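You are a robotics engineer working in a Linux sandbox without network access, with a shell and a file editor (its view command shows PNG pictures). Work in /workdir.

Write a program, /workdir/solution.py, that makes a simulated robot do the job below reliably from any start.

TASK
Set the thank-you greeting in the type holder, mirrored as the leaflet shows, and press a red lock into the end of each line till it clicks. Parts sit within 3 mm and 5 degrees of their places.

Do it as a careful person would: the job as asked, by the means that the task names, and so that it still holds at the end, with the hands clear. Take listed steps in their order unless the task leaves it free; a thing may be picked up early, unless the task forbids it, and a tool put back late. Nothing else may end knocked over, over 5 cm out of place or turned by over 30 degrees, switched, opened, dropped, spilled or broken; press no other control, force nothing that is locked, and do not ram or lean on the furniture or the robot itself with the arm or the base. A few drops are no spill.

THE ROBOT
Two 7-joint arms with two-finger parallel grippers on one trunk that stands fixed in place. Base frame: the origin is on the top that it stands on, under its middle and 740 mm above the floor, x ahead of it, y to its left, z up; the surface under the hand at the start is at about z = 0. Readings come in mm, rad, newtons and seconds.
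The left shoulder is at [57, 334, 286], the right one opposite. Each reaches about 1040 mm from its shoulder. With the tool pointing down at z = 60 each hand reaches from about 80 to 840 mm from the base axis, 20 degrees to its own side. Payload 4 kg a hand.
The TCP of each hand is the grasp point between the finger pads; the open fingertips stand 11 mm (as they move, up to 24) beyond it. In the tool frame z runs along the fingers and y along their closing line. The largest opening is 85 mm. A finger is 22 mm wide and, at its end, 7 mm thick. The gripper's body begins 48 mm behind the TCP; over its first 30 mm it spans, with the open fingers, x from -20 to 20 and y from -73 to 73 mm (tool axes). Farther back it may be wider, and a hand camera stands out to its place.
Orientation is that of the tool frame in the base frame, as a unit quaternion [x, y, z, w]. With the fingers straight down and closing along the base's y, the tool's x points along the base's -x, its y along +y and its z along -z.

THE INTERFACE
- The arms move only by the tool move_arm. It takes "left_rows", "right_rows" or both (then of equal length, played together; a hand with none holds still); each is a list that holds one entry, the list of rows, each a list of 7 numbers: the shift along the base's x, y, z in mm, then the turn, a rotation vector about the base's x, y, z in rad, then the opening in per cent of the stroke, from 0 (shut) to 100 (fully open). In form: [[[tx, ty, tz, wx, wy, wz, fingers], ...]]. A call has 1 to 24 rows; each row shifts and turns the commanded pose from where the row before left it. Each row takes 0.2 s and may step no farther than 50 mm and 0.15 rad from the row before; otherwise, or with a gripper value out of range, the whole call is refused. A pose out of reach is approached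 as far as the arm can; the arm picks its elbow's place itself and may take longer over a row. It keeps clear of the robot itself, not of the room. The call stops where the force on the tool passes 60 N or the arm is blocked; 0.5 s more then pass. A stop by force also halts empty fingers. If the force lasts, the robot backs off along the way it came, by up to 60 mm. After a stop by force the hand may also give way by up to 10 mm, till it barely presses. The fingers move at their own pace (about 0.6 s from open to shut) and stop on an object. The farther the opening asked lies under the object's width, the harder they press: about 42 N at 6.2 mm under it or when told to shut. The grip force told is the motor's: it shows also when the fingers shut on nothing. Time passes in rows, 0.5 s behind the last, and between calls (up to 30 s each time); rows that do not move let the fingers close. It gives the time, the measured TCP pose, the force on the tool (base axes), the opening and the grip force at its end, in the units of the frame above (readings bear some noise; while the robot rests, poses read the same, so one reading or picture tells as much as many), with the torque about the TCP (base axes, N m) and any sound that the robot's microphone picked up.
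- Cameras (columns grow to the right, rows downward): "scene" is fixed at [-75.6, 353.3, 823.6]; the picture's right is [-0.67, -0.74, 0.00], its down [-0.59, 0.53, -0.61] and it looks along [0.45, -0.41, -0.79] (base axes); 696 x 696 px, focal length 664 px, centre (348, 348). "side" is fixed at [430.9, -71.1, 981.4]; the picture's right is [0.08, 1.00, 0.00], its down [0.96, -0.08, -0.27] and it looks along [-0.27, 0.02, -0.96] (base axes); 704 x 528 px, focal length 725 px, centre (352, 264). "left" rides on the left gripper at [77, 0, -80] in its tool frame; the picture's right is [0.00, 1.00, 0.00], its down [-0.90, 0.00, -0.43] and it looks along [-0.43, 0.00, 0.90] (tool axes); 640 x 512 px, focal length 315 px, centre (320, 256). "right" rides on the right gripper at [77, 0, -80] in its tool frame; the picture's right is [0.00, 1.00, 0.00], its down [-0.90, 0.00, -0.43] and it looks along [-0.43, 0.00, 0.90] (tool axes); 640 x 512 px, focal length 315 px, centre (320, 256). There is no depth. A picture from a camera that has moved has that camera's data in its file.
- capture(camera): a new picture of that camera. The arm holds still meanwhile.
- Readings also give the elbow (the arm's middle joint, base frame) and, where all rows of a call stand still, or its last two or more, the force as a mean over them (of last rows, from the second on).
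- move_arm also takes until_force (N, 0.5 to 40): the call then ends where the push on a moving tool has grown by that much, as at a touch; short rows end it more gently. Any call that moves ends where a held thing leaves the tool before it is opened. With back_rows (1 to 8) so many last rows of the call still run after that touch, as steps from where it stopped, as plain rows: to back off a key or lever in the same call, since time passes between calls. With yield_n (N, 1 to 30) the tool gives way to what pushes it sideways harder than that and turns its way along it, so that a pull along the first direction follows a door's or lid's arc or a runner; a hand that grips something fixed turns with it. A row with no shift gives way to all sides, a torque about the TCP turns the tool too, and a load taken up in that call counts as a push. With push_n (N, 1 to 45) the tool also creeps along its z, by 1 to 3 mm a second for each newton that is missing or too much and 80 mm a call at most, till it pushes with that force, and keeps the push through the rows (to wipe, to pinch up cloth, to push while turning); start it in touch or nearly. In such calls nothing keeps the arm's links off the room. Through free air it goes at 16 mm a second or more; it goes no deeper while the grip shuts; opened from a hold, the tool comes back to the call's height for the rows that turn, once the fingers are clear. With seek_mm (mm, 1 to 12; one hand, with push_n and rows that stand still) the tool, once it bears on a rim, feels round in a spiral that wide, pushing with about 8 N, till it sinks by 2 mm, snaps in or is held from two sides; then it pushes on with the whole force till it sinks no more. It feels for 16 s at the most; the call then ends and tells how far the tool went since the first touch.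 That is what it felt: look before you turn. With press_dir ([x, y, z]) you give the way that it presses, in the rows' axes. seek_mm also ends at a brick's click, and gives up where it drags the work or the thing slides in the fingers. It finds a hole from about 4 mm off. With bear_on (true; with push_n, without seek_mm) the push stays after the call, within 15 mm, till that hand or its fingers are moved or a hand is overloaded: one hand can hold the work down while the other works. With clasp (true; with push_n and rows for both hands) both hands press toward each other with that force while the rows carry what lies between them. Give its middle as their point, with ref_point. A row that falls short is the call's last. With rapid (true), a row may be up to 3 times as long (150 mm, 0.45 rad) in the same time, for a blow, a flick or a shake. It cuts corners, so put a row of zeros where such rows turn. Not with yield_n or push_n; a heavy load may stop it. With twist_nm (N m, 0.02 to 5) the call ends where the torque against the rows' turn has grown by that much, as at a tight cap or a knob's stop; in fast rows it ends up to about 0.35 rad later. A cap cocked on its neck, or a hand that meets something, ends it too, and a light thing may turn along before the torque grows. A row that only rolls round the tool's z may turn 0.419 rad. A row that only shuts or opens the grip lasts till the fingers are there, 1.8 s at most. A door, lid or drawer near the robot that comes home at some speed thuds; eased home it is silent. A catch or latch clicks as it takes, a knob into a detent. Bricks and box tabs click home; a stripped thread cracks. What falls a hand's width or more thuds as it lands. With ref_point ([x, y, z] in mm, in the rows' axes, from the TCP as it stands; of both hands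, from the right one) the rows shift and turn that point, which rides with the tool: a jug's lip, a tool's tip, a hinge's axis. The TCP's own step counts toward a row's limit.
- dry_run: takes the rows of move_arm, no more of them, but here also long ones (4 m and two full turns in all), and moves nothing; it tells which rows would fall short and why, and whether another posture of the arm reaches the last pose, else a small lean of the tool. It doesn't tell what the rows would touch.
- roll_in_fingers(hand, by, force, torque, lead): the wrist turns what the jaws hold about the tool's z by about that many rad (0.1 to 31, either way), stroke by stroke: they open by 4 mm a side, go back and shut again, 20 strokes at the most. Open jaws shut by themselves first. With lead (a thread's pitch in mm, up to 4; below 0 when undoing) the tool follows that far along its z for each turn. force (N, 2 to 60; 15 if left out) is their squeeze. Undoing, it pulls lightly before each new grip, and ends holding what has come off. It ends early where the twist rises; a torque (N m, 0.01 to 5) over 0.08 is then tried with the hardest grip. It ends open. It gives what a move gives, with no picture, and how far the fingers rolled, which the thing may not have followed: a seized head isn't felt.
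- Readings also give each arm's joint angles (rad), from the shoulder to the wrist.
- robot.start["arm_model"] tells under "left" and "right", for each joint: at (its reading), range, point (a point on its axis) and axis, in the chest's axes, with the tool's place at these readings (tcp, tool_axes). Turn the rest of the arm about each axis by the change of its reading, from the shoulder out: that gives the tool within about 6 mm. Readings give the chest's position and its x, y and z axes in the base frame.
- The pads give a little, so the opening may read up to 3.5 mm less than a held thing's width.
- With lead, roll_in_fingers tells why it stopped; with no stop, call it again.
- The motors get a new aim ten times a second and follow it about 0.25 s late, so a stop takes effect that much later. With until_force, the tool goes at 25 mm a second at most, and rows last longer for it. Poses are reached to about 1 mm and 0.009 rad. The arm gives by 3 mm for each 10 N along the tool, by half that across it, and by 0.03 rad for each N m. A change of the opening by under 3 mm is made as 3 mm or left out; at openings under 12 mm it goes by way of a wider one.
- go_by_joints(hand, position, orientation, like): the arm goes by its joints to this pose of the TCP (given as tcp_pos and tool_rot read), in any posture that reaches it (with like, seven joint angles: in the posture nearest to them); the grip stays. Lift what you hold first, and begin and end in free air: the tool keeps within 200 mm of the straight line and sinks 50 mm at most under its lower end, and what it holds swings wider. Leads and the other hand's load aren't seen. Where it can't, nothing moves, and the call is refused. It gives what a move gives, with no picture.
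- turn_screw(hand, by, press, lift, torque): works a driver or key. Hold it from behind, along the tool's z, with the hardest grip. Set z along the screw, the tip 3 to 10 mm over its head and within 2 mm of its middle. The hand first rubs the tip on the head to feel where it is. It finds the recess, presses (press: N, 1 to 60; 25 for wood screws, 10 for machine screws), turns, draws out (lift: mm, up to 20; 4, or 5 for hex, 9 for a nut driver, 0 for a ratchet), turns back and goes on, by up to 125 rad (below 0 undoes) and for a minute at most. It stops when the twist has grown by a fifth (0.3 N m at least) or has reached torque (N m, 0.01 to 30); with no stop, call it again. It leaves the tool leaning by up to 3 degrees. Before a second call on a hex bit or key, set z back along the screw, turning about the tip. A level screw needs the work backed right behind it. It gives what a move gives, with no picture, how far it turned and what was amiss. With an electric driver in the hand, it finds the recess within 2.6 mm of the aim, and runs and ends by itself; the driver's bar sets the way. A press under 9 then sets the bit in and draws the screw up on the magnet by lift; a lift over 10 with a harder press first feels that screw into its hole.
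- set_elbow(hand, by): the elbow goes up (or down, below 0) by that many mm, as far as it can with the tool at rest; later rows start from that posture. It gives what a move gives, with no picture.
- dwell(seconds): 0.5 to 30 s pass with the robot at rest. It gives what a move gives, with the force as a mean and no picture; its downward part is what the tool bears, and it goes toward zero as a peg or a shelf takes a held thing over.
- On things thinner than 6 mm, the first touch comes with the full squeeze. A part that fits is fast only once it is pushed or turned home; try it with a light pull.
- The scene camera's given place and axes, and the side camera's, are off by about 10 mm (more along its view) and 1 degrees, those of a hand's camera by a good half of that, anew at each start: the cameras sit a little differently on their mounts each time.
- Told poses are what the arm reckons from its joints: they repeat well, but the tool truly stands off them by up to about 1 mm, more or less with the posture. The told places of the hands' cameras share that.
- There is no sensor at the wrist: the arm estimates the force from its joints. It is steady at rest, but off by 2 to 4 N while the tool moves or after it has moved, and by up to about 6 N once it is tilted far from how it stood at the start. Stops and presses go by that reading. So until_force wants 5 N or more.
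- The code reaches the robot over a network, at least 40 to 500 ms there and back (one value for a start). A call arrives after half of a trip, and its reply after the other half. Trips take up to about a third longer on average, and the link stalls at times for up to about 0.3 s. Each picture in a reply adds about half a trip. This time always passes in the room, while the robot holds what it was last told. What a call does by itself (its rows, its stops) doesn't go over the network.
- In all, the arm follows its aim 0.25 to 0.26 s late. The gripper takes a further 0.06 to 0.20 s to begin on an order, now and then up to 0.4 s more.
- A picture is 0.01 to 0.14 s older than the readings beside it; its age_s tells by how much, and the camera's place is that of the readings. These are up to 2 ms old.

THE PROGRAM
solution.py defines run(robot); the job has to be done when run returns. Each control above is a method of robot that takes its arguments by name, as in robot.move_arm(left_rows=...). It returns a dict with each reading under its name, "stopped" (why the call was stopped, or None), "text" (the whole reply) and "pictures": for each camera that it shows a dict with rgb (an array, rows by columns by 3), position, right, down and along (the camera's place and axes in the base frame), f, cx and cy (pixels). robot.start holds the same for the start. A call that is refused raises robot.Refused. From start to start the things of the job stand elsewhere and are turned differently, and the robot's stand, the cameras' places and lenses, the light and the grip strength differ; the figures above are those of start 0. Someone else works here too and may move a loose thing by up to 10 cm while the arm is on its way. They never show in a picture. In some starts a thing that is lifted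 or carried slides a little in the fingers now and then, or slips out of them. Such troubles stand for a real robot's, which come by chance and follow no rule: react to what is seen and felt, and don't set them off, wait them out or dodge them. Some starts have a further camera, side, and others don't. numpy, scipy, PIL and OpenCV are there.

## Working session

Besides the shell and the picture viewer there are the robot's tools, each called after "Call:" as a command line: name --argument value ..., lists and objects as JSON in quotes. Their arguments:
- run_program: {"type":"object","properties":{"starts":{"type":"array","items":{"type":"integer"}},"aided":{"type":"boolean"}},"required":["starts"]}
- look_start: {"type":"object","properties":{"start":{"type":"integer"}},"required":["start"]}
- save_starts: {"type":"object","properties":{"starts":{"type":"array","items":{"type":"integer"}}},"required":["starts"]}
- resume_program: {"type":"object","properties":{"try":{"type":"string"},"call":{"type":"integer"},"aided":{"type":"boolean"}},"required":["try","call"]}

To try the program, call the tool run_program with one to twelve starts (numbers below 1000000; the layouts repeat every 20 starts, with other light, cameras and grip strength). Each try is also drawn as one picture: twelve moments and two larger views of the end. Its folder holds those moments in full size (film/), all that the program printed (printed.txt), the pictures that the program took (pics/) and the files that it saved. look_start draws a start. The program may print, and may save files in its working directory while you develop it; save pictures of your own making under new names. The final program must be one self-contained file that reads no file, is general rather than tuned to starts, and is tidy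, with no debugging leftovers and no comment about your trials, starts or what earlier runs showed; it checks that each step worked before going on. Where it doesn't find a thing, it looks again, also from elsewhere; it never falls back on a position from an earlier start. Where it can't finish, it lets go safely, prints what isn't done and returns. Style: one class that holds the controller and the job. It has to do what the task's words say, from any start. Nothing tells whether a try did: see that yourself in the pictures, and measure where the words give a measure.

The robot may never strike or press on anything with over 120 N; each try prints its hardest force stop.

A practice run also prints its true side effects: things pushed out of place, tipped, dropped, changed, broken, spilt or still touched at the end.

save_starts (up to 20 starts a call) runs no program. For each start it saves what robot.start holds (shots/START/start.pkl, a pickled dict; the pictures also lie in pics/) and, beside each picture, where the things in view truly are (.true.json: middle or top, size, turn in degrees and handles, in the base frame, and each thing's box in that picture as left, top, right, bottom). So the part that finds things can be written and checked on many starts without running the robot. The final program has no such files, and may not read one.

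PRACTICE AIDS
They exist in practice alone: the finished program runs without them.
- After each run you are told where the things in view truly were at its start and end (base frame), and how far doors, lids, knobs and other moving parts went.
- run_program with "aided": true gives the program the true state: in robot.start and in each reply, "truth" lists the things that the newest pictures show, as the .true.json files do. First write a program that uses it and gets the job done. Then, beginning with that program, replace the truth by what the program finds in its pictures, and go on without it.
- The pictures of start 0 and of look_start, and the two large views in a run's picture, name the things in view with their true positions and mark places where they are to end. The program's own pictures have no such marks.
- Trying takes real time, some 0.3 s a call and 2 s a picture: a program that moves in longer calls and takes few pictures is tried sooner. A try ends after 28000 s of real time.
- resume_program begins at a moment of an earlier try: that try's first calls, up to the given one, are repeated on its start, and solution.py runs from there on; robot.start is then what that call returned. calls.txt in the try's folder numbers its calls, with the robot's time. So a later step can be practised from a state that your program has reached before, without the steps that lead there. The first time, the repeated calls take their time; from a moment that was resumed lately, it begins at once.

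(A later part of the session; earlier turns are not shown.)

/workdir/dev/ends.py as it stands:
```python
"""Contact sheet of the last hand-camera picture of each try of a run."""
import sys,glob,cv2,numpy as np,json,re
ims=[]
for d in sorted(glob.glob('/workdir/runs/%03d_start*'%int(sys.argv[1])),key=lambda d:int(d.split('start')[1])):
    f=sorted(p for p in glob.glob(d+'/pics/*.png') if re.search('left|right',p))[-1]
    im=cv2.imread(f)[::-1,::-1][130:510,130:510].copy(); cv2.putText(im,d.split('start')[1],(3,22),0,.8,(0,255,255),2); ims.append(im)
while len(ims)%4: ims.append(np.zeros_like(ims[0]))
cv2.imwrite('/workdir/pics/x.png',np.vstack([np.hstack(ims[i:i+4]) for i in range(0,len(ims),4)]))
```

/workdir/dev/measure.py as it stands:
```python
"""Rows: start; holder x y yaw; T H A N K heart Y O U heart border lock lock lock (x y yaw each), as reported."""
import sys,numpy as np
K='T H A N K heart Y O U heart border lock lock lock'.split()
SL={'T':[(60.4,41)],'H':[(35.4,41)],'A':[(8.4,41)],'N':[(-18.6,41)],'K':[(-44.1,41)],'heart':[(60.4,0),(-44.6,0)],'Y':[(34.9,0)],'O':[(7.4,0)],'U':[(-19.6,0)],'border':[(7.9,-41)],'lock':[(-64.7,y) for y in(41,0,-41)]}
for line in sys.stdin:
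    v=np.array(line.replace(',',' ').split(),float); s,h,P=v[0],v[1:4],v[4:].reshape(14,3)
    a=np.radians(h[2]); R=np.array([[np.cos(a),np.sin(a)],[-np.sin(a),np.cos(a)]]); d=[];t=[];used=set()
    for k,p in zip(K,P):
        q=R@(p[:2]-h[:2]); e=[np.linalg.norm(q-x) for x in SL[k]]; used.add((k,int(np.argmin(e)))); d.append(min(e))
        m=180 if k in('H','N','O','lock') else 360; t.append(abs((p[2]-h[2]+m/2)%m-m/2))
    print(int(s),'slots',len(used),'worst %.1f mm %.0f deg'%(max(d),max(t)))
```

View /workdir/pics/ends26.png

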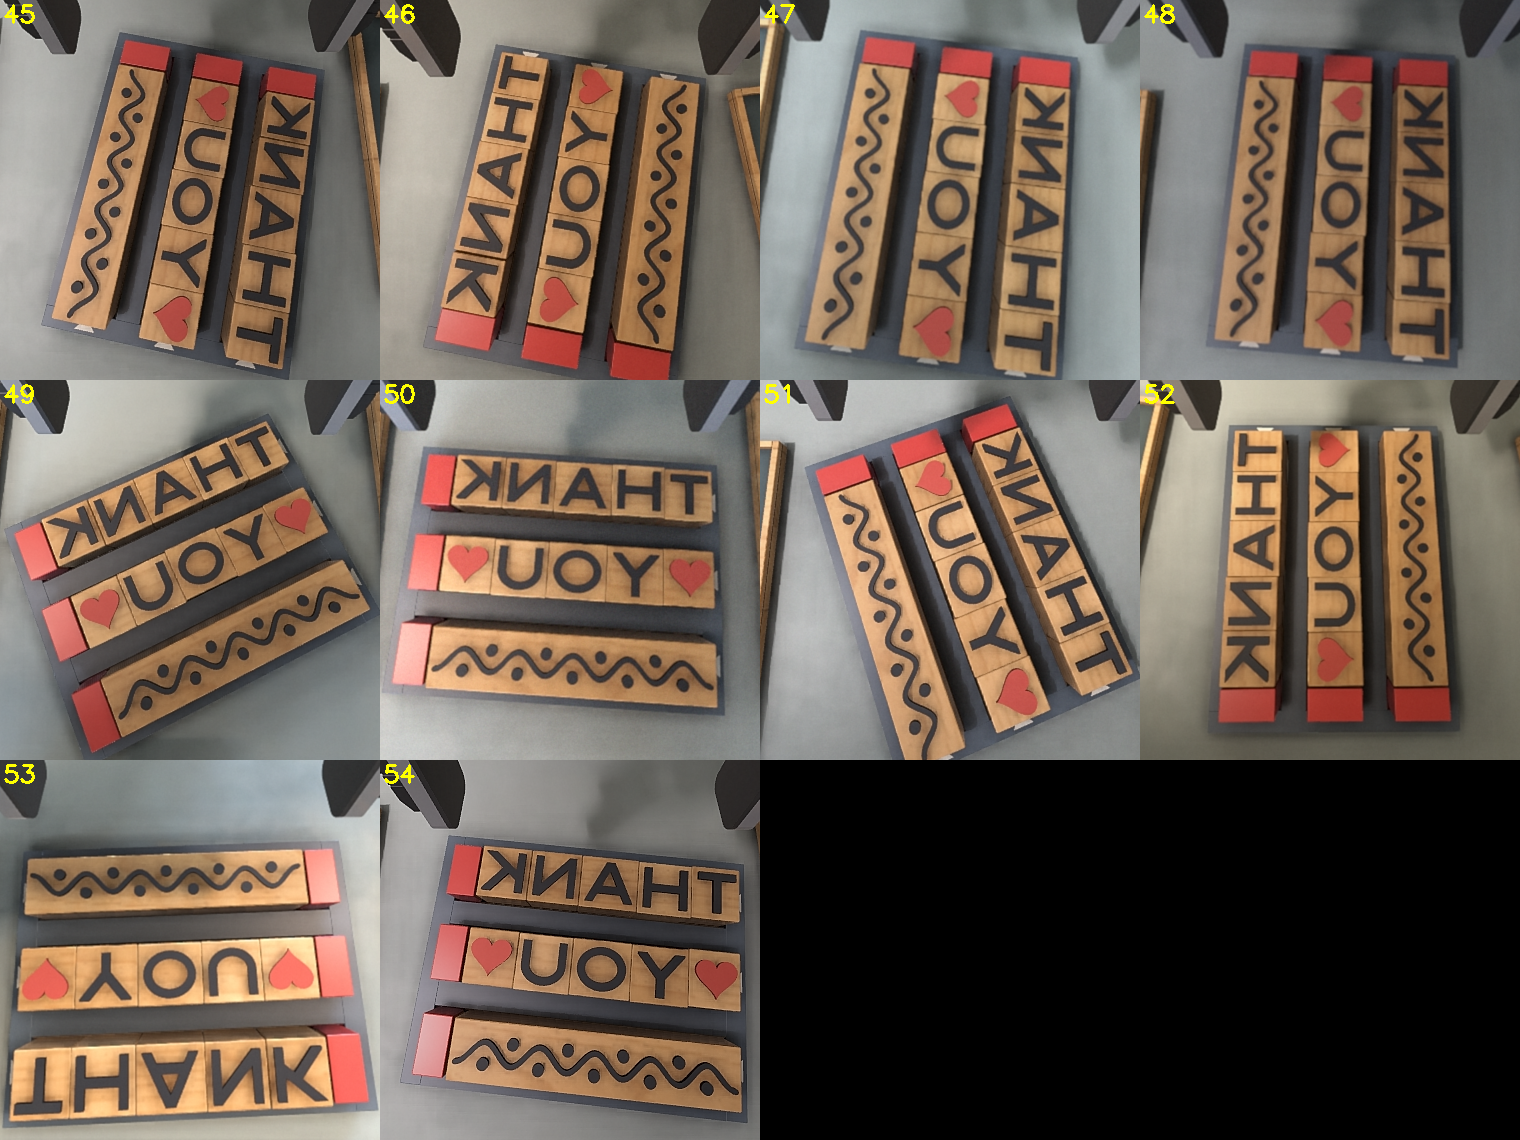

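Call:
run_program --starts '[55,56,57,58,59,60,61,62,63,64]'

```text
start 55: the program ran to its end; ended at 787 s after 444 calls; force stops 0; side effects: none; picture: runs/027_start55/film.png
truly, at the start (base frame, mm): type holder middle [256.0, -21.0, 7.0], turned -21.0 degrees; letter t block middle [235.0, 272.0, 18.0], turned -90.0 degrees; letter h block middle [246.0, -155.0, 18.0], turned 101.0 degrees; letter a block middle [266.0, -289.0, 18.0], turned -53.0 degrees; letter n block middle [235.0, 148.0, 18.0], turned -90.0 degrees; letter k block middle [277.0, 280.0, 18.0], turned 85.0 degrees; heart type block middle [287.0, 148.0, 18.0], turned -90.0 degrees; letter y block middle [287.0, -168.0, 18.0], turned -90.0 degrees; letter o block middle [287.0, 210.0, 18.0], turned -90.0 degrees; letter u block middle [228.0, 226.0, 18.0], turned -45.0 degrees; heart type block middle [275.0, -240.0, 18.0], turned 84.0 degrees; wavy border stamp middle [183.0, -230.0, 18.0], turned -90.0 degrees; line lock middle [183.0, 272.0, 16.0], turned -90.0 degrees; line lock middle [177.0, 238.0, 13.0], turned 173.0 degrees; line lock middle [183.0, 148.0, 16.0], turned -90.0 degrees; type holder leaflet middle [485.0, -39.0, 133.0], turned -89.0 degrees
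truly, at the end (base frame, mm): type holder middle [256.0, -21.0, 7.0], turned -21.0 degrees; letter t block middle [327.0, -4.0, 18.0], turned -21.0 degrees; letter h block middle [304.0, 5.0, 18.0], turned 159.0 degrees; letter a block middle [278.0, 15.0, 18.0], turned -21.0 degrees; letter n block middle [253.0, 24.0, 18.0], turned -21.0 degrees; letter k block middle [229.0, 33.0, 18.0], turned -21.0 degrees; heart type block middle [313.0, -42.0, 18.0], turned -21.0 degrees; letter y block middle [289.0, -33.0, 18.0], turned -21.0 degrees; letter o block middle [263.0, -23.0, 18.0], turned 159.0 degrees; letter u block middle [238.0, -15.0, 18.0], turned -21.0 degrees; heart type block middle [214.0, -5.0, 18.0], turned -21.0 degrees; wavy border stamp middle [249.0, -62.0, 18.0], turned -21.0 degrees; line lock middle [195.0, 2.0, 16.0], turned -20.0 degrees; line lock middle [181.0, -37.0, 16.0], turned -21.0 degrees; line lock middle [210.0, 40.0, 16.0], turned -21.0 degrees
The greeting is set and locked.

start 56: the program ran to its end; ended at 737 s after 399 calls; force stops 0; side effects: none; picture: runs/027_start56/film.png
truly, at the start (base frame, mm): type holder middle [210.0, 55.0, 7.0], turned -174.0 degrees; letter t block middle [285.0, 322.0, 18.0], turned -90.0 degrees; letter h block middle [294.0, -173.0, 18.0], turned -91.0 degrees; letter a block middle [356.0, -246.0, 18.0], turned 180.0 degrees; letter n block middle [285.0, 198.0, 18.0], turned -90.0 degrees; letter k block middle [337.0, 322.0, 18.0], turned -90.0 degrees; heart type block middle [337.0, 198.0, 18.0], turned -90.0 degrees; letter y block middle [308.0, -91.0, 18.0], turned 54.0 degrees; letter o block middle [337.0, 260.0, 18.0], turned -90.0 degrees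; letter u block middle [285.0, 260.0, 18.0], turned -90.0 degrees; heart type block middle [291.0, -232.0, 18.0], turned -148.0 degrees; wavy border stamp middle [242.0, -172.0, 18.0], turned -91.0 degrees; line lock middle [233.0, 322.0, 16.0], turned -90.0 degrees; line lock middle [227.0, 238.0, 13.0], turned 149.0 degrees; line lock middle [233.0, 198.0, 16.0], turned -90.0 degrees; yellow t-shirt middle [389.0, 493.0, 22.0], its own corners (two of the hem, then the upper outer ends) [[362.0, 446.0, 2.0], [331.0, 506.0, 2.0], [360.0, 541.0, 1.0], [457.0, 415.0, 1.0]], the middle of its top edge [382.0, 522.0, 30.0], 29% lying open
truly, at the end (base frame, mm): type holder middle [210.0, 56.0, 7.0], turned -173.0 degrees; letter t block middle [155.0, 7.0, 18.0], turned -173.0 degrees; letter h block middle [179.0, 10.0, 18.0], turned 7.0 degrees; letter a block middle [207.0, 13.0, 18.0], turned -173.0 degrees; letter n block middle [234.0, 17.0, 18.0], turned -173.0 degrees; letter k block middle [259.0, 20.0, 18.0], turned -173.0 degrees; heart type block middle [150.0, 48.0, 18.0], turned -173.0 degrees; letter y block middle [175.0, 52.0, 18.0], turned -173.0 degrees; letter o block middle [203.0, 54.0, 18.0], turned -173.0 degrees; letter u block middle [230.0, 58.0, 18.0], turned -173.0 degrees; heart type block middle [254.0, 61.0, 18.0], turned -173.0 degrees; wavy border stamp middle [197.0, 96.0, 18.0], turned -173.0 degrees; line lock middle [275.0, 63.0, 16.0], turned -173.0 degrees; line lock middle [270.0, 104.0, 16.0], turned 7.0 degrees; line lock middle [279.0, 22.0, 16.0], turned -173.0 degrees
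The greeting is set and locked.

start 57: the program ran to its end; ended at 662 s after 406 calls; force stops 0; side effects: none; picture: runs/027_start57/film.png
truly, at the start (base frame, mm): type holder middle [198.0, -47.0, 7.0], turned -92.0 degrees; letter t block middle [235.0, 222.0, 18.0], turned -90.0 degrees; letter h block middle [214.0, -186.0, 18.0], turned 172.0 degrees; letter a block middle [278.0, -329.0, 18.0], turned -89.0 degrees; letter n block middle [235.0, 98.0, 18.0], turned -90.0 degrees; letter k block middle [287.0, 222.0, 18.0], turned -90.0 degrees; heart type block middle [294.0, 82.0, 18.0], turned 70.0 degrees; letter y block middle [226.0, -305.0, 18.0], turned 162.0 degrees; letter o block middle [296.0, 163.0, 18.0], turned -117.0 degrees; letter u block middle [235.0, 160.0, 18.0], turned -90.0 degrees; heart type block middle [277.0, -267.0, 18.0], turned -89.0 degrees; wavy border stamp middle [173.0, -268.0, 18.0], turned -89.0 degrees; line lock middle [183.0, 222.0, 16.0], turned -90.0 degrees; line lock middle [183.0, 160.0, 16.0], turned -90.0 degrees; line lock middle [195.0, 109.0, 13.0], turned -99.0 degrees; type holder leaflet middle [488.0, -4.0, 133.0], turned -99.0 degrees
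truly, at the end (base frame, mm): type holder middle [198.0, -47.0, 7.0], turned -92.0 degrees; letter t block middle [238.0, -109.0, 18.0], turned -92.0 degrees; letter h block middle [238.0, -84.0, 18.0], turned -92.0 degrees; letter a block middle [240.0, -57.0, 18.0], turned -92.0 degrees; letter n block middle [240.0, -29.0, 18.0], turned -91.0 degrees; letter k block middle [241.0, -4.0, 18.0], turned -91.0 degrees; heart type block middle [199.0, -3.0, 18.0], turned -91.0 degrees; letter y block middle [197.0, -82.0, 18.0], turned -92.0 degrees; letter o block middle [198.0, -55.0, 18.0], turned -92.0 degrees; letter u block middle [199.0, -28.0, 18.0], turned -92.0 degrees; heart type block middle [197.0, -108.0, 18.0], turned -92.0 degrees; wavy border stamp middle [157.0, -54.0, 18.0], turned -91.0 degrees; line lock middle [200.0, 18.0, 16.0], turned -92.0 degrees; line lock middle [241.0, 17.0, 16.0], turned -92.0 degrees; line lock middle [159.0, 19.0, 16.0], turned -92.0 degrees
The greeting is set and locked.

start 58: the program ran to its end; ended at 651 s after 392 calls; force stops 0; side effects: none; picture: runs/027_start58/film.png
truly, at the start (base frame, mm): type holder middle [199.0, -50.0, 7.0], turned 172.0 degrees; letter t block middle [245.0, 239.0, 18.0], turned -93.0 degrees; letter h block middle [230.0, -319.0, 18.0], turned -165.0 degrees; letter a block middle [278.0, -283.0, 18.0], turned -49.0 degrees; letter n block middle [237.0, 97.0, 18.0], turned 159.0 degrees; letter k block middle [296.0, 236.0, 18.0], turned -93.0 degrees; heart type block middle [289.0, 112.0, 18.0], turned -93.0 degrees; letter y block middle [225.0, -194.0, 18.0], turned -171.0 degrees; letter o block middle [285.0, 153.0, 18.0], turned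 86.0 degrees; letter u block middle [241.0, 177.0, 18.0], turned -93.0 degrees; heart type block middle [297.0, -232.0, 18.0], turned -178.0 degrees; wavy border stamp middle [183.0, -280.0, 18.0], turned -90.0 degrees; line lock middle [193.0, 242.0, 16.0], turned -93.0 degrees; line lock middle [189.0, 180.0, 16.0], turned -93.0 degrees; line lock middle [185.0, 118.0, 16.0], turned -93.0 degrees; type holder leaflet middle [482.0, -145.0, 133.0], turned -99.0 degrees
truly, at the end (base frame, mm): type holder middle [199.0, -50.0, 7.0], turned 172.0 degrees; letter t block middle [133.0, -83.0, 18.0], turned 172.0 degrees; letter h block middle [158.0, -86.0, 18.0], turned 173.0 degrees; letter a block middle [185.0, -89.0, 18.0], turned 173.0 degrees; letter n block middle [212.0, -93.0, 18.0], turned 172.0 degrees; letter k block middle [237.0, -97.0, 18.0], turned 172.0 degrees; heart type block middle [139.0, -42.0, 18.0], turned 172.0 degrees; letter y block middle [164.0, -45.0, 18.0], turned 172.0 degrees; letter o block middle [191.0, -49.0, 18.0], turned -8.0 degrees; letter u block middle [218.0, -52.0, 18.0], turned 172.0 degrees; heart type block middle [243.0, -56.0, 18.0], turned 172.0 degrees; wavy border stamp middle [196.0, -8.0, 18.0], turned 172.0 degrees; line lock middle [269.0, -18.0, 16.0], turned 172.0 degrees; line lock middle [263.0, -58.0, 16.0], turned 172.0 degrees; line lock middle [258.0, -99.0, 16.0], turned 172.0 degrees
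The greeting is set and locked.

start 59: the program ran to its end; ended at 1021 s after 479 calls; force stops 0; side effects: none; picture: runs/027_start59/film.png
truly, at the start (base frame, mm): type holder middle [199.0, 39.0, 7.0], turned -12.0 degrees; letter t block middle [245.0, 337.0, 18.0], turned -92.0 degrees; letter h block middle [236.0, -176.0, 18.0], turned -89.0 degrees; letter a block middle [230.0, -231.0, 18.0], turned -115.0 degrees; letter n block middle [238.0, 222.0, 18.0], turned 91.0 degrees; letter k block middle [297.0, 335.0, 18.0], turned -92.0 degrees; heart type block middle [292.0, 211.0, 18.0], turned -92.0 degrees; letter y block middle [247.0, -114.0, 18.0], turned 5.0 degrees; letter o block middle [294.0, 273.0, 18.0], turned -92.0 degrees; letter u block middle [242.0, 275.0, 18.0], turned -92.0 degrees; heart type block middle [297.0, -143.0, 18.0], turned 9.0 degrees; wavy border stamp middle [184.0, -177.0, 18.0], turned -89.0 degrees; line lock middle [199.0, 348.0, 13.0], turned -119.0 degrees; line lock middle [190.0, 277.0, 16.0], turned -92.0 degrees; line lock middle [188.0, 215.0, 16.0], turned -92.0 degrees; yellow t-shirt middle [339.0, 493.0, 22.0], its own corners (two of the hem, then the upper outer ends) [[312.0, 446.0, 2.0], [281.0, 506.0, 2.0], [310.0, 541.0, 1.0], [407.0, 414.0, 1.0]], the middle of its top edge [332.0, 522.0, 30.0], 29% lying open
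truly, at the end (base frame, mm): type holder middle [200.0, 39.0, 7.0], turned -12.0 degrees; letter t block middle [268.0, 66.0, 18.0], turned -12.0 degrees; letter h block middle [243.0, 72.0, 18.0], turned -12.0 degrees; letter a block middle [216.0, 78.0, 18.0], turned -12.0 degrees; letter n block middle [190.0, 84.0, 18.0], turned 168.0 degrees; letter k block middle [165.0, 89.0, 18.0], turned -12.0 degrees; heart type block middle [156.0, 48.0, 18.0], turned -12.0 degrees; letter y block middle [234.0, 32.0, 18.0], turned -12.0 degrees; letter o block middle [207.0, 38.0, 18.0], turned -12.0 degrees; letter u block middle [181.0, 44.0, 18.0], turned -12.0 degrees; heart type block middle [259.0, 26.0, 18.0], turned -12.0 degrees; wavy border stamp middle [199.0, -2.0, 18.0], turned -12.0 degrees; line lock middle [127.0, 13.0, 16.0], turned 168.0 degrees; line lock middle [136.0, 53.0, 16.0], turned -12.0 degrees; line lock middle [145.0, 93.0, 16.0], turned -12.0 degrees
Trying again: the A slipped out of the fingers.
Trying again: the A slipped out of the fingers.
Trying again: the A is not where it was seen.
The greeting is set and locked.

start 60: the program ran to its end; ended at 758 s after 416 calls; force stops 0; side effects: none; picture: runs/027_start60/film.png
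truly, at the start (base frame, mm): type holder middle [260.0, -67.0, 7.0], turned -82.0 degrees; letter t block middle [283.0, 216.0, 18.0], turned -91.0 degrees; letter h block middle [285.0, -280.0, 18.0], turned -90.0 degrees; letter a block middle [336.0, -232.0, 18.0], turned 166.0 degrees; letter n block middle [271.0, 79.0, 18.0], turned 87.0 degrees; letter k block middle [346.0, 194.0, 18.0], turned -96.0 degrees; heart type block middle [334.0, 91.0, 18.0], turned -91.0 degrees; letter y block middle [283.0, -328.0, 18.0], turned -44.0 degrees; letter o block middle [334.0, 153.0, 18.0], turned -91.0 degrees; letter u block middle [282.0, 154.0, 18.0], turned -91.0 degrees; heart type block middle [281.0, -218.0, 18.0], turned 165.0 degrees; wavy border stamp middle [233.0, -280.0, 18.0], turned -90.0 degrees; line lock middle [231.0, 216.0, 16.0], turned -91.0 degrees; line lock middle [218.0, 175.0, 13.0], turned -172.0 degrees; line lock middle [230.0, 92.0, 16.0], turned -91.0 degrees; type holder leaflet middle [528.0, -64.0, 133.0], turned -89.0 degrees
truly, at the end (base frame, mm): type holder middle [260.0, -67.0, 7.0], turned -82.0 degrees; letter t block middle [310.0, -121.0, 18.0], turned -82.0 degrees; letter h block middle [306.0, -96.0, 18.0], turned -82.0 degrees; letter a block middle [302.0, -69.0, 18.0], turned -82.0 degrees; letter n block middle [299.0, -42.0, 18.0], turned -82.0 degrees; letter k block middle [295.0, -17.0, 18.0], turned -82.0 degrees; heart type block middle [269.0, -126.0, 18.0], turned -82.0 degrees; letter y block middle [265.0, -101.0, 18.0], turned -82.0 degrees; letter o block middle [262.0, -74.0, 18.0], turned -82.0 degrees; letter u block middle [257.0, -47.0, 18.0], turned -82.0 degrees; heart type block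 middle [254.0, -22.0, 18.0], turned -82.0 degrees; wavy border stamp middle [221.0, -80.0, 18.0], turned -82.0 degrees; line lock middle [251.0, -2.0, 16.0], turned -82.0 degrees; line lock middle [211.0, -8.0, 16.0], turned -82.0 degrees; line lock middle [292.0, 4.0, 16.0], turned -82.0 degrees
Trying again: the lock slipped out of the fingers.
The greeting is set and locked.

start 61: the program ran to its end; ended at 1104 s after 534 calls; force stops 0; side effects: none; picture: runs/027_start61/film.png
truly, at the start (base frame, mm): type holder middle [236.0, -1.0, 7.0], turned -178.0 degrees; letter t block middle [235.0, 272.0, 18.0], turned -90.0 degrees; letter h block middle [238.0, -204.0, 18.0], turned -92.0 degrees; letter a block middle [276.0, -287.0, 18.0], turned -82.0 degrees; letter n block middle [239.0, 181.0, 18.0], turned -103.0 degrees; letter k block middle [287.0, 272.0, 18.0], turned -90.0 degrees; heart type block middle [287.0, 148.0, 18.0], turned -90.0 degrees; letter y block middle [242.0, -118.0, 18.0], turned -6.0 degrees; letter o block middle [291.0, 222.0, 18.0], turned 23.0 degrees; letter u block middle [188.0, 188.0, 18.0], turned -113.0 degrees; heart type block middle [290.0, -205.0, 18.0], turned -92.0 degrees; wavy border stamp middle [186.0, -202.0, 18.0], turned -92.0 degrees; line lock middle [291.0, 329.0, 7.0], turned -89.0 degrees; line lock middle [191.0, 238.0, 13.0], turned 144.0 degrees; line lock middle [141.0, 95.0, 7.0], turned 47.0 degrees; type holder leaflet middle [465.0, -28.0, 133.0], turned -93.0 degrees
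truly, at the end (base frame, mm): type holder middle [236.0, -1.0, 7.0], turned -178.0 degrees; letter t block middle [177.0, -45.0, 18.0], turned -178.0 degrees; letter h block middle [202.0, -44.0, 18.0], turned -178.0 degrees; letter a block middle [229.0, -43.0, 18.0], turned -178.0 degrees; letter n block middle [256.0, -42.0, 18.0], turned -178.0 degrees; letter k block middle [281.0, -41.0, 18.0], turned -178.0 degrees; heart type block middle [176.0, -3.0, 18.0], turned -178.0 degrees; letter y block middle [201.0, -3.0, 18.0], turned -178.0 degrees; letter o block middle [229.0, -2.0, 18.0], turned 2.0 degrees; letter u block middle [256.0, -1.0, 18.0], turned -178.0 degrees; heart type block middle [281.0, 0.0, 18.0], turned -178.0 degrees; wavy border stamp middle [227.0, 39.0, 18.0], turned -178.0 degrees; line lock middle [300.0, 42.0, 16.0], turned 2.0 degrees; line lock middle [302.0, -40.0, 16.0], turned 3.0 degrees; line lock middle [301.0, 1.0, 16.0], turned 2.0 degrees
The greeting is set and locked.

start 62: the program ran to its end; ended at 901 s after 486 calls; force stops 0; side effects: none; picture: runs/027_start62/film.png
truly, at the start (base frame, mm): type holder middle [222.0, -42.0, 7.0], turned 2.0 degrees; letter t block middle [287.0, 212.0, 18.0], turned -102.0 degrees; letter h block middle [279.0, -207.0, 18.0], turned -7.0 degrees; letter a block middle [335.0, -330.0, 18.0], turned 81.0 degrees; letter n block middle [242.0, 117.0, 18.0], turned 115.0 degrees; letter k block middle [224.0, 162.0, 18.0], turned 80.0 degrees; heart type block middle [294.0, 81.0, 18.0], turned 25.0 degrees; letter y block middle [283.0, -275.0, 18.0], turned 116.0 degrees; letter o block middle [337.0, 160.0, 18.0], turned -90.0 degrees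; letter u block middle [339.0, 98.0, 18.0], turned -94.0 degrees; heart type block middle [337.0, -280.0, 18.0], turned -90.0 degrees; wavy border stamp middle [232.0, -247.0, 18.0], turned 95.0 degrees; line lock middle [250.0, 244.0, 13.0], turned -85.0 degrees; line lock middle [225.0, 203.0, 13.0], turned 79.0 degrees; line lock middle [164.0, 80.0, 7.0], turned 26.0 degrees; type holder leaflet middle [529.0, 17.0, 133.0], turned -101.0 degrees
truly, at the end (base frame, mm): type holder middle [223.0, -42.0, 7.0], turned 2.0 degrees; letter t block middle [282.0, 1.0, 18.0], turned 2.0 degrees; letter h block middle [257.0, 1.0, 18.0], turned 2.0 degrees; letter a block middle [230.0, 0.0, 18.0], turned 2.0 degrees; letter n block middle [202.0, -1.0, 18.0], turned -178.0 degrees; letter k block middle [177.0, -2.0, 18.0], turned 2.0 degrees; heart type block middle [283.0, -40.0, 18.0], turned 2.0 degrees; letter y block middle [258.0, -40.0, 18.0], turned 2.0 degrees; letter o block middle [230.0, -41.0, 18.0], turned -178.0 degrees; letter u block middle [203.0, -43.0, 18.0], turned 2.0 degrees; heart type block middle [178.0, -43.0, 18.0], turned 2.0 degrees; wavy border stamp middle [232.0, -83.0, 18.0], turned 2.0 degrees; line lock middle [156.0, -3.0, 16.0], turned 2.0 degrees; line lock middle [158.0, -44.0, 16.0], turned -177.0 degrees; line lock middle [159.0, -85.0, 16.0], turned 2.0 degrees
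The greeting is set and locked.

start 63: the program ran to its end; ended at 1075 s after 617 calls; force stops 0; side effects: none; picture: runs/027_start63/film.png
truly, at the start (base frame, mm): type holder middle [154.0, -115.0, 7.0], turned 172.0 degrees; letter t block middle [235.0, 172.0, 18.0], turned -90.0 degrees; letter h block middle [237.0, -262.0, 18.0], turned 62.0 degrees; letter a block middle [286.0, -323.0, 18.0], turned 23.0 degrees; letter n block middle [235.0, 48.0, 18.0], turned -90.0 degrees; letter k block middle [281.0, 189.0, 18.0], turned 12.0 degrees; heart type block middle [297.0, 34.0, 18.0], turned 43.0 degrees; letter y block middle [293.0, -262.0, 18.0], turned 86.0 degrees; letter o block middle [302.0, 125.0, 18.0], turned 92.0 degrees; letter u block middle [250.0, 130.0, 18.0], turned 163.0 degrees; heart type block middle [230.0, -393.0, 18.0], turned 174.0 degrees; wavy border stamp middle [178.0, -320.0, 18.0], turned -96.0 degrees; line lock middle [191.0, 184.0, 13.0], turned -16.0 degrees; line lock middle [183.0, 110.0, 16.0], turned -90.0 degrees; line lock middle [183.0, 48.0, 16.0], turned -90.0 degrees; type holder leaflet middle [470.0, -102.0, 133.0], turned -89.0 degrees
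truly, at the end (base frame, mm): type holder middle [154.0, -114.0, 7.0], turned 173.0 degrees; letter t block middle [88.0, -148.0, 18.0], turned 173.0 degrees; letter h block middle [113.0, -151.0, 18.0], turned -7.0 degrees; letter a block middle [140.0, -154.0, 18.0], turned 173.0 degrees; letter n block middle [167.0, -158.0, 18.0], turned -7.0 degrees; letter k block middle [193.0, -161.0, 18.0], turned 173.0 degrees; heart type block middle [94.0, -107.0, 18.0], turned 173.0 degrees; letter y block middle [119.0, -110.0, 18.0], turned 173.0 degrees; letter o block middle [147.0, -114.0, 18.0], turned -7.0 degrees; letter u block middle [173.0, -117.0, 18.0], turned 173.0 degrees; heart type block middle [198.0, -121.0, 18.0], turned 173.0 degrees; wavy border stamp middle [152.0, -72.0, 18.0], turned 173.0 degrees; line lock middle [224.0, -82.0, 16.0], turned -7.0 degrees; line lock middle [218.0, -123.0, 16.0], turned -7.0 degrees; line lock middle [213.0, -164.0, 16.0], turned -7.0 degrees
Trying again: the N slipped out of the fingers.
Trying again: the lock slipped out of the fingers.
Trying again: the lock slipped out of the fingers.
The greeting is set and locked.

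start 64: the program ran to its end; ended at 923 s after 464 calls; force stops 0; side effects: none; picture: runs/027_start64/film.png
truly, at the start (base frame, mm): type holder middle [174.0, -86.0, 7.0], turned 9.0 degrees; letter t block middle [244.0, 244.0, 18.0], turned 171.0 degrees; letter h block middle [231.0, -263.0, 18.0], turned -177.0 degrees; letter a block middle [236.0, -325.0, 18.0], turned -30.0 degrees; letter n block middle [228.0, 77.0, 18.0], turned -87.0 degrees; letter k block middle [287.0, 222.0, 18.0], turned -90.0 degrees; heart type block middle [287.0, 98.0, 18.0], turned -90.0 degrees; letter y block middle [287.0, -218.0, 18.0], turned -90.0 degrees; letter o block middle [287.0, 160.0, 18.0], turned -90.0 degrees; letter u block middle [235.0, 160.0, 18.0], turned -90.0 degrees; heart type block middle [290.0, -264.0, 18.0], turned 77.0 degrees; wavy border stamp middle [183.0, -280.0, 18.0], turned -90.0 degrees; line lock middle [182.0, 201.0, 13.0], turned -52.0 degrees; line lock middle [183.0, 160.0, 16.0], turned -90.0 degrees; line lock middle [183.0, 98.0, 16.0], turned -90.0 degrees; type holder leaflet middle [480.0, 41.0, 133.0], turned -85.0 degrees
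truly, at the end (base frame, mm): type holder middle [175.0, -86.0, 7.0], turned 9.0 degrees; letter t block middle [228.0, -36.0, 18.0], turned 9.0 degrees; letter h block middle [203.0, -40.0, 18.0], turned -171.0 degrees; letter a block middle [176.0, -44.0, 18.0], turned 9.0 degrees; letter n block middle [149.0, -49.0, 18.0], turned -171.0 degrees; letter k block middle [124.0, -53.0, 18.0], turned 9.0 degrees; heart type block middle [130.0, -94.0, 18.0], turned 9.0 degrees; letter y block middle [209.0, -81.0, 18.0], turned 9.0 degrees; letter o block middle [182.0, -85.0, 18.0], turned -171.0 degrees; letter u block middle [155.0, -90.0, 18.0], turned 9.0 degrees; heart type block middle [234.0, -77.0, 18.0], turned 9.0 degrees; wavy border stamp middle [189.0, -126.0, 18.0], turned 9.0 degrees; line lock middle [117.0, -137.0, 16.0], turned 9.0 degrees; line lock middle [110.0, -97.0, 16.0], turned -171.0 degrees; line lock middle [104.0, -56.0, 16.0], turned -171.0 degrees
Trying again: the Y is not where it was seen.
Trying again: the lock has slid too far in the fingers.
The greeting is set and locked.
```

```bash
cd /workdir/dev; python3 measure.py <<'E'
55, 256 -21 -21, 327 -4 -21, 304 5 159, 278 15 -21, 253 24 -21, 229 33 -21, 313 -42 -21, 289 -33 -21, 263 -23 159, 238 -15 -21, 214 -5 -21, 249 -62 -21, 195 2 -20, 181 -37 -21, 210 40 -21
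56, 210 56 -173, 155 7 -173, 179 10 7, 207 13 -173, 234 17 -173, 259 20 -173, 150 48 -173, 175 52 -173, 203 54 -173, 230 58 -173, 254 61 -173, 197 96 -173, 275 63 -173, 270 104 7, 279 22 -173
57, 198 -47 -92, 238 -109 -92, 238 -84 -92, 240 -57 -92, 240 -29 -91, 241 -4 -91, 199 -3 -91, 197 -82 -92, 198 -55 -92, 199 -28 -92, 197 -108 -92, 157 -54 -91, 200 18 -92, 241 17 -92, 159 19 -92
58, 199 -50 172, 133 -83 172, 158 -86 173, 185 -89 173, 212 -93 172, 237 -97 172, 139 -42 172, 164 -45 172, 191 -49 -8, 218 -52 172, 243 -56 172, 196 -8 172, 269 -18 172, 263 -58 172, 258 -99 172
59, 200 39 -12, 268 66 -12, 243 72 -12, 216 78 -12, 190 84 168, 165 89 -12, 156 48 -12, 234 32 -12, 207 38 -12, 181 44 -12, 259 26 -12, 199 -2 -12, 127 13 168, 136 53 -12, 145 93 -12
60, 260 -67 -82, 310 -121 -82, 306 -96 -82, 302 -69 -82, 299 -42 -82, 295 -17 -82, 269 -126 -82, 265 -101 -82, 262 -74 -82, 257 -47 -82, 254 -22 -82, 221 -80 -82, 251 -2 -82, 211 -8 -82, 292 4 -82
61, 236 -1 -178, 177 -45 -178, 202 -44 -178, 229 -43 -178, 256 -42 -178, 281 -41 -178, 176 -3 -178, 201 -3 -178, 229 -2 2, 256 -1 -178, 281 0 -178, 227 39 -178, 300 42 2, 302 -40 3, 301 1 2
62, 223 -42 2, 282 1 2, 257 1 2, 230 0 2, 202 -1 -178, 177 -2 2, 283 -40 2, 258 -40 2, 230 -41 -178, 203 -43 2, 178 -43 2, 232 -83 2, 156 -3 2, 158 -44 -177, 159 -85 2
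63, 154 -114 173, 88 -148 173, 113 -151 -7, 140 -154 173, 167 -158 -7, 193 -161 173, 94 -107 173, 119 -110 173, 147 -114 -7, 173 -117 173, 198 -121 173, 152 -72 173, 224 -82 -7, 218 -123 -7, 213 -164 -7
64, 175 -86 9, 228 -36 9, 203 -40 -171, 176 -44 9, 149 -49 -171, 124 -53 9, 130 -94 9, 209 -81 9, 182 -85 -171, 155 -90 9, 234 -77 9, 189 -126 9, 117 -137 9, 110 -97 -171, 104 -56 -171
E
python3 ends.py 27; cp ../pics/x.png ../pics/ends27.png; cd ..
md5sum solution.py runs/026_start45/solution.py runs/027_start64/solution.py
cat runs/02[67]_*/printed.txt | sed -E 's/the [A-Za-z]+ (slipped|is not|has slid)/the PART \1/' | sort | uniq -c
echo "tries with slips:"; grep -l slipped runs/02[67]_*/printed.txt | wc -l
grep -nE "#" solution.py | grep -v -- "-----" | cut -c1-130
```

```text
55 slots 14 worst 1.1 mm 1 deg
56 slots 14 worst 1.3 mm 0 deg
57 slots 14 worst 1.3 mm 1 deg
58 slots 14 worst 1.0 mm 1 deg
59 slots 14 worst 1.4 mm 0 deg
60 slots 14 worst 1.3 mm 0 deg
61 slots 14 worst 0.9 mm 1 deg
62 slots 14 worst 1.2 mm 1 deg
63 slots 14 worst 1.6 mm 0 deg
64 slots 14 worst 1.4 mm 0 deg
1c04914c2eae58ae05ca00a999ec7687  solution.py
1c04914c2eae58ae05ca00a999ec7687  runs/026_start45/solution.py
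1c04914c2eae58ae05ca00a999ec7687  runs/027_start64/solution.py
     20 The greeting is set and locked.
      1 Trying again: the PART has slid too far in the fingers.
      6 Trying again: the PART is not where it was seen.
     12 Trying again: the PART slipped out of the fingers.
tries with slips:
6
16:# The job. In the holder's frame the white arrows lie at +x and the first line at +y.
463:    for match in matches:  # Each view may be off by a little as a whole.
752:# A posture is seven joint angles, counted the same way round for both arms.
1335:                # The leaflet's pictures seem to move from view to view, and parts do not.
1361:        if kind == "border":  # A silhouette tells too little about its place lengthwise.
1404:            # One view of a plain face tells its height less well than it is known already.
```

View /workdir/pics/ends27.png

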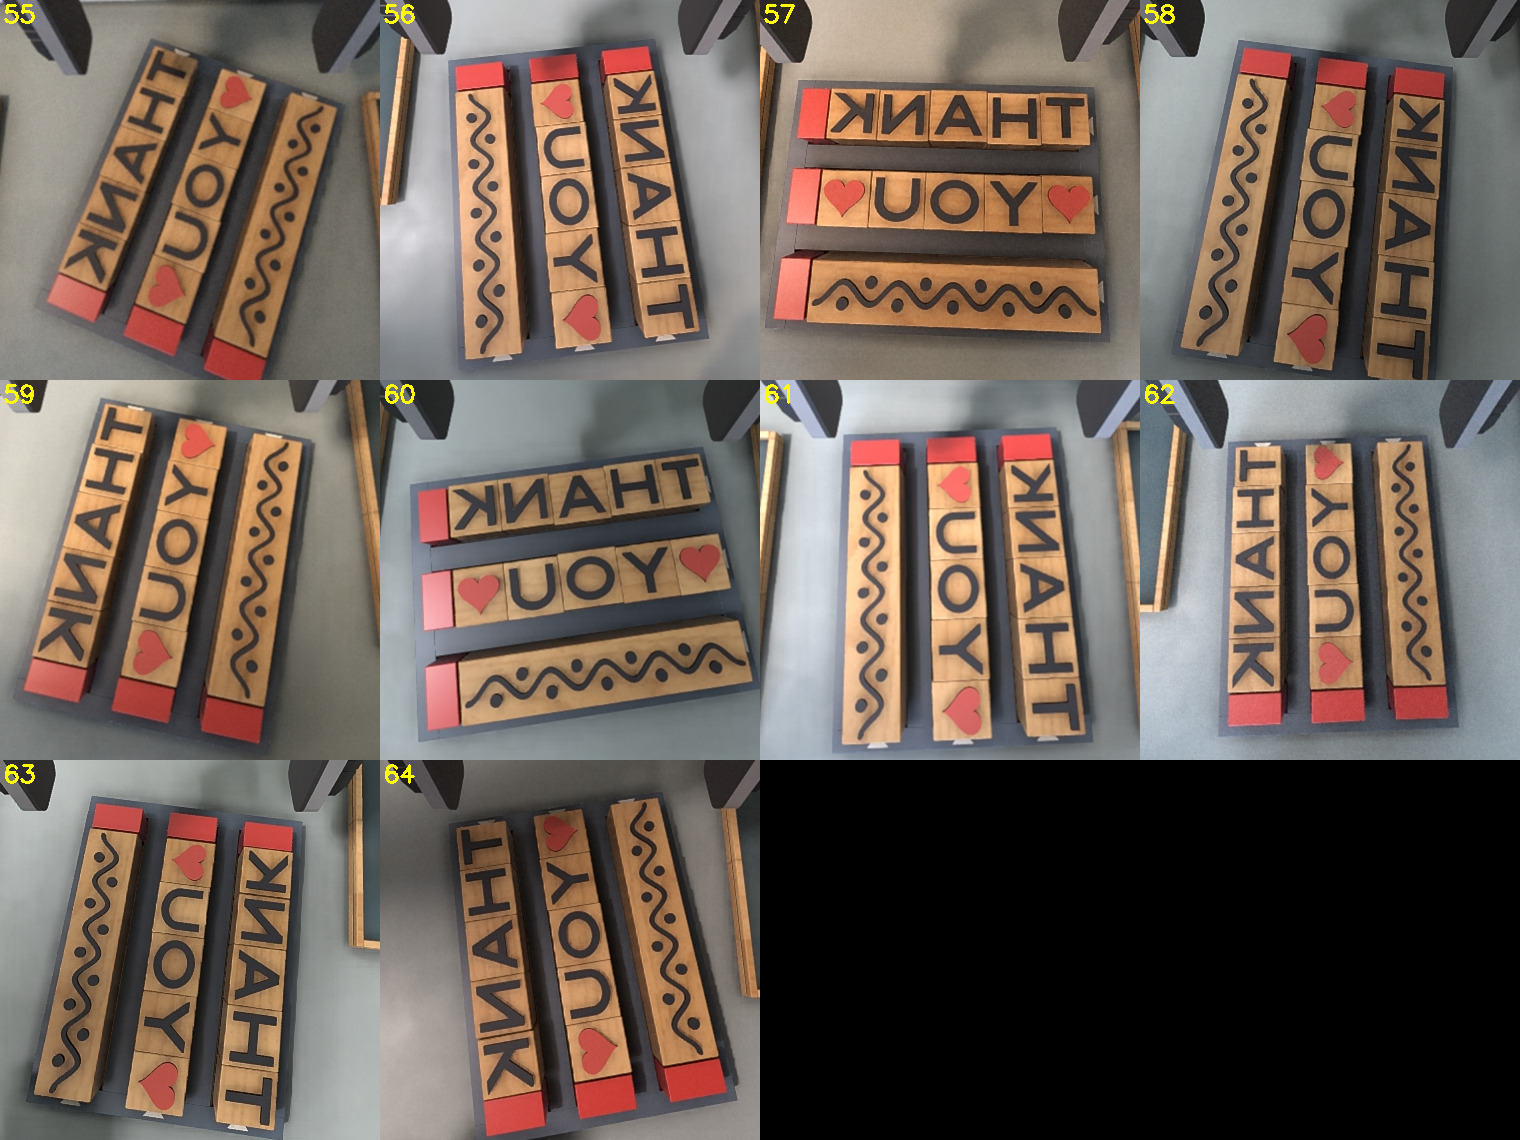

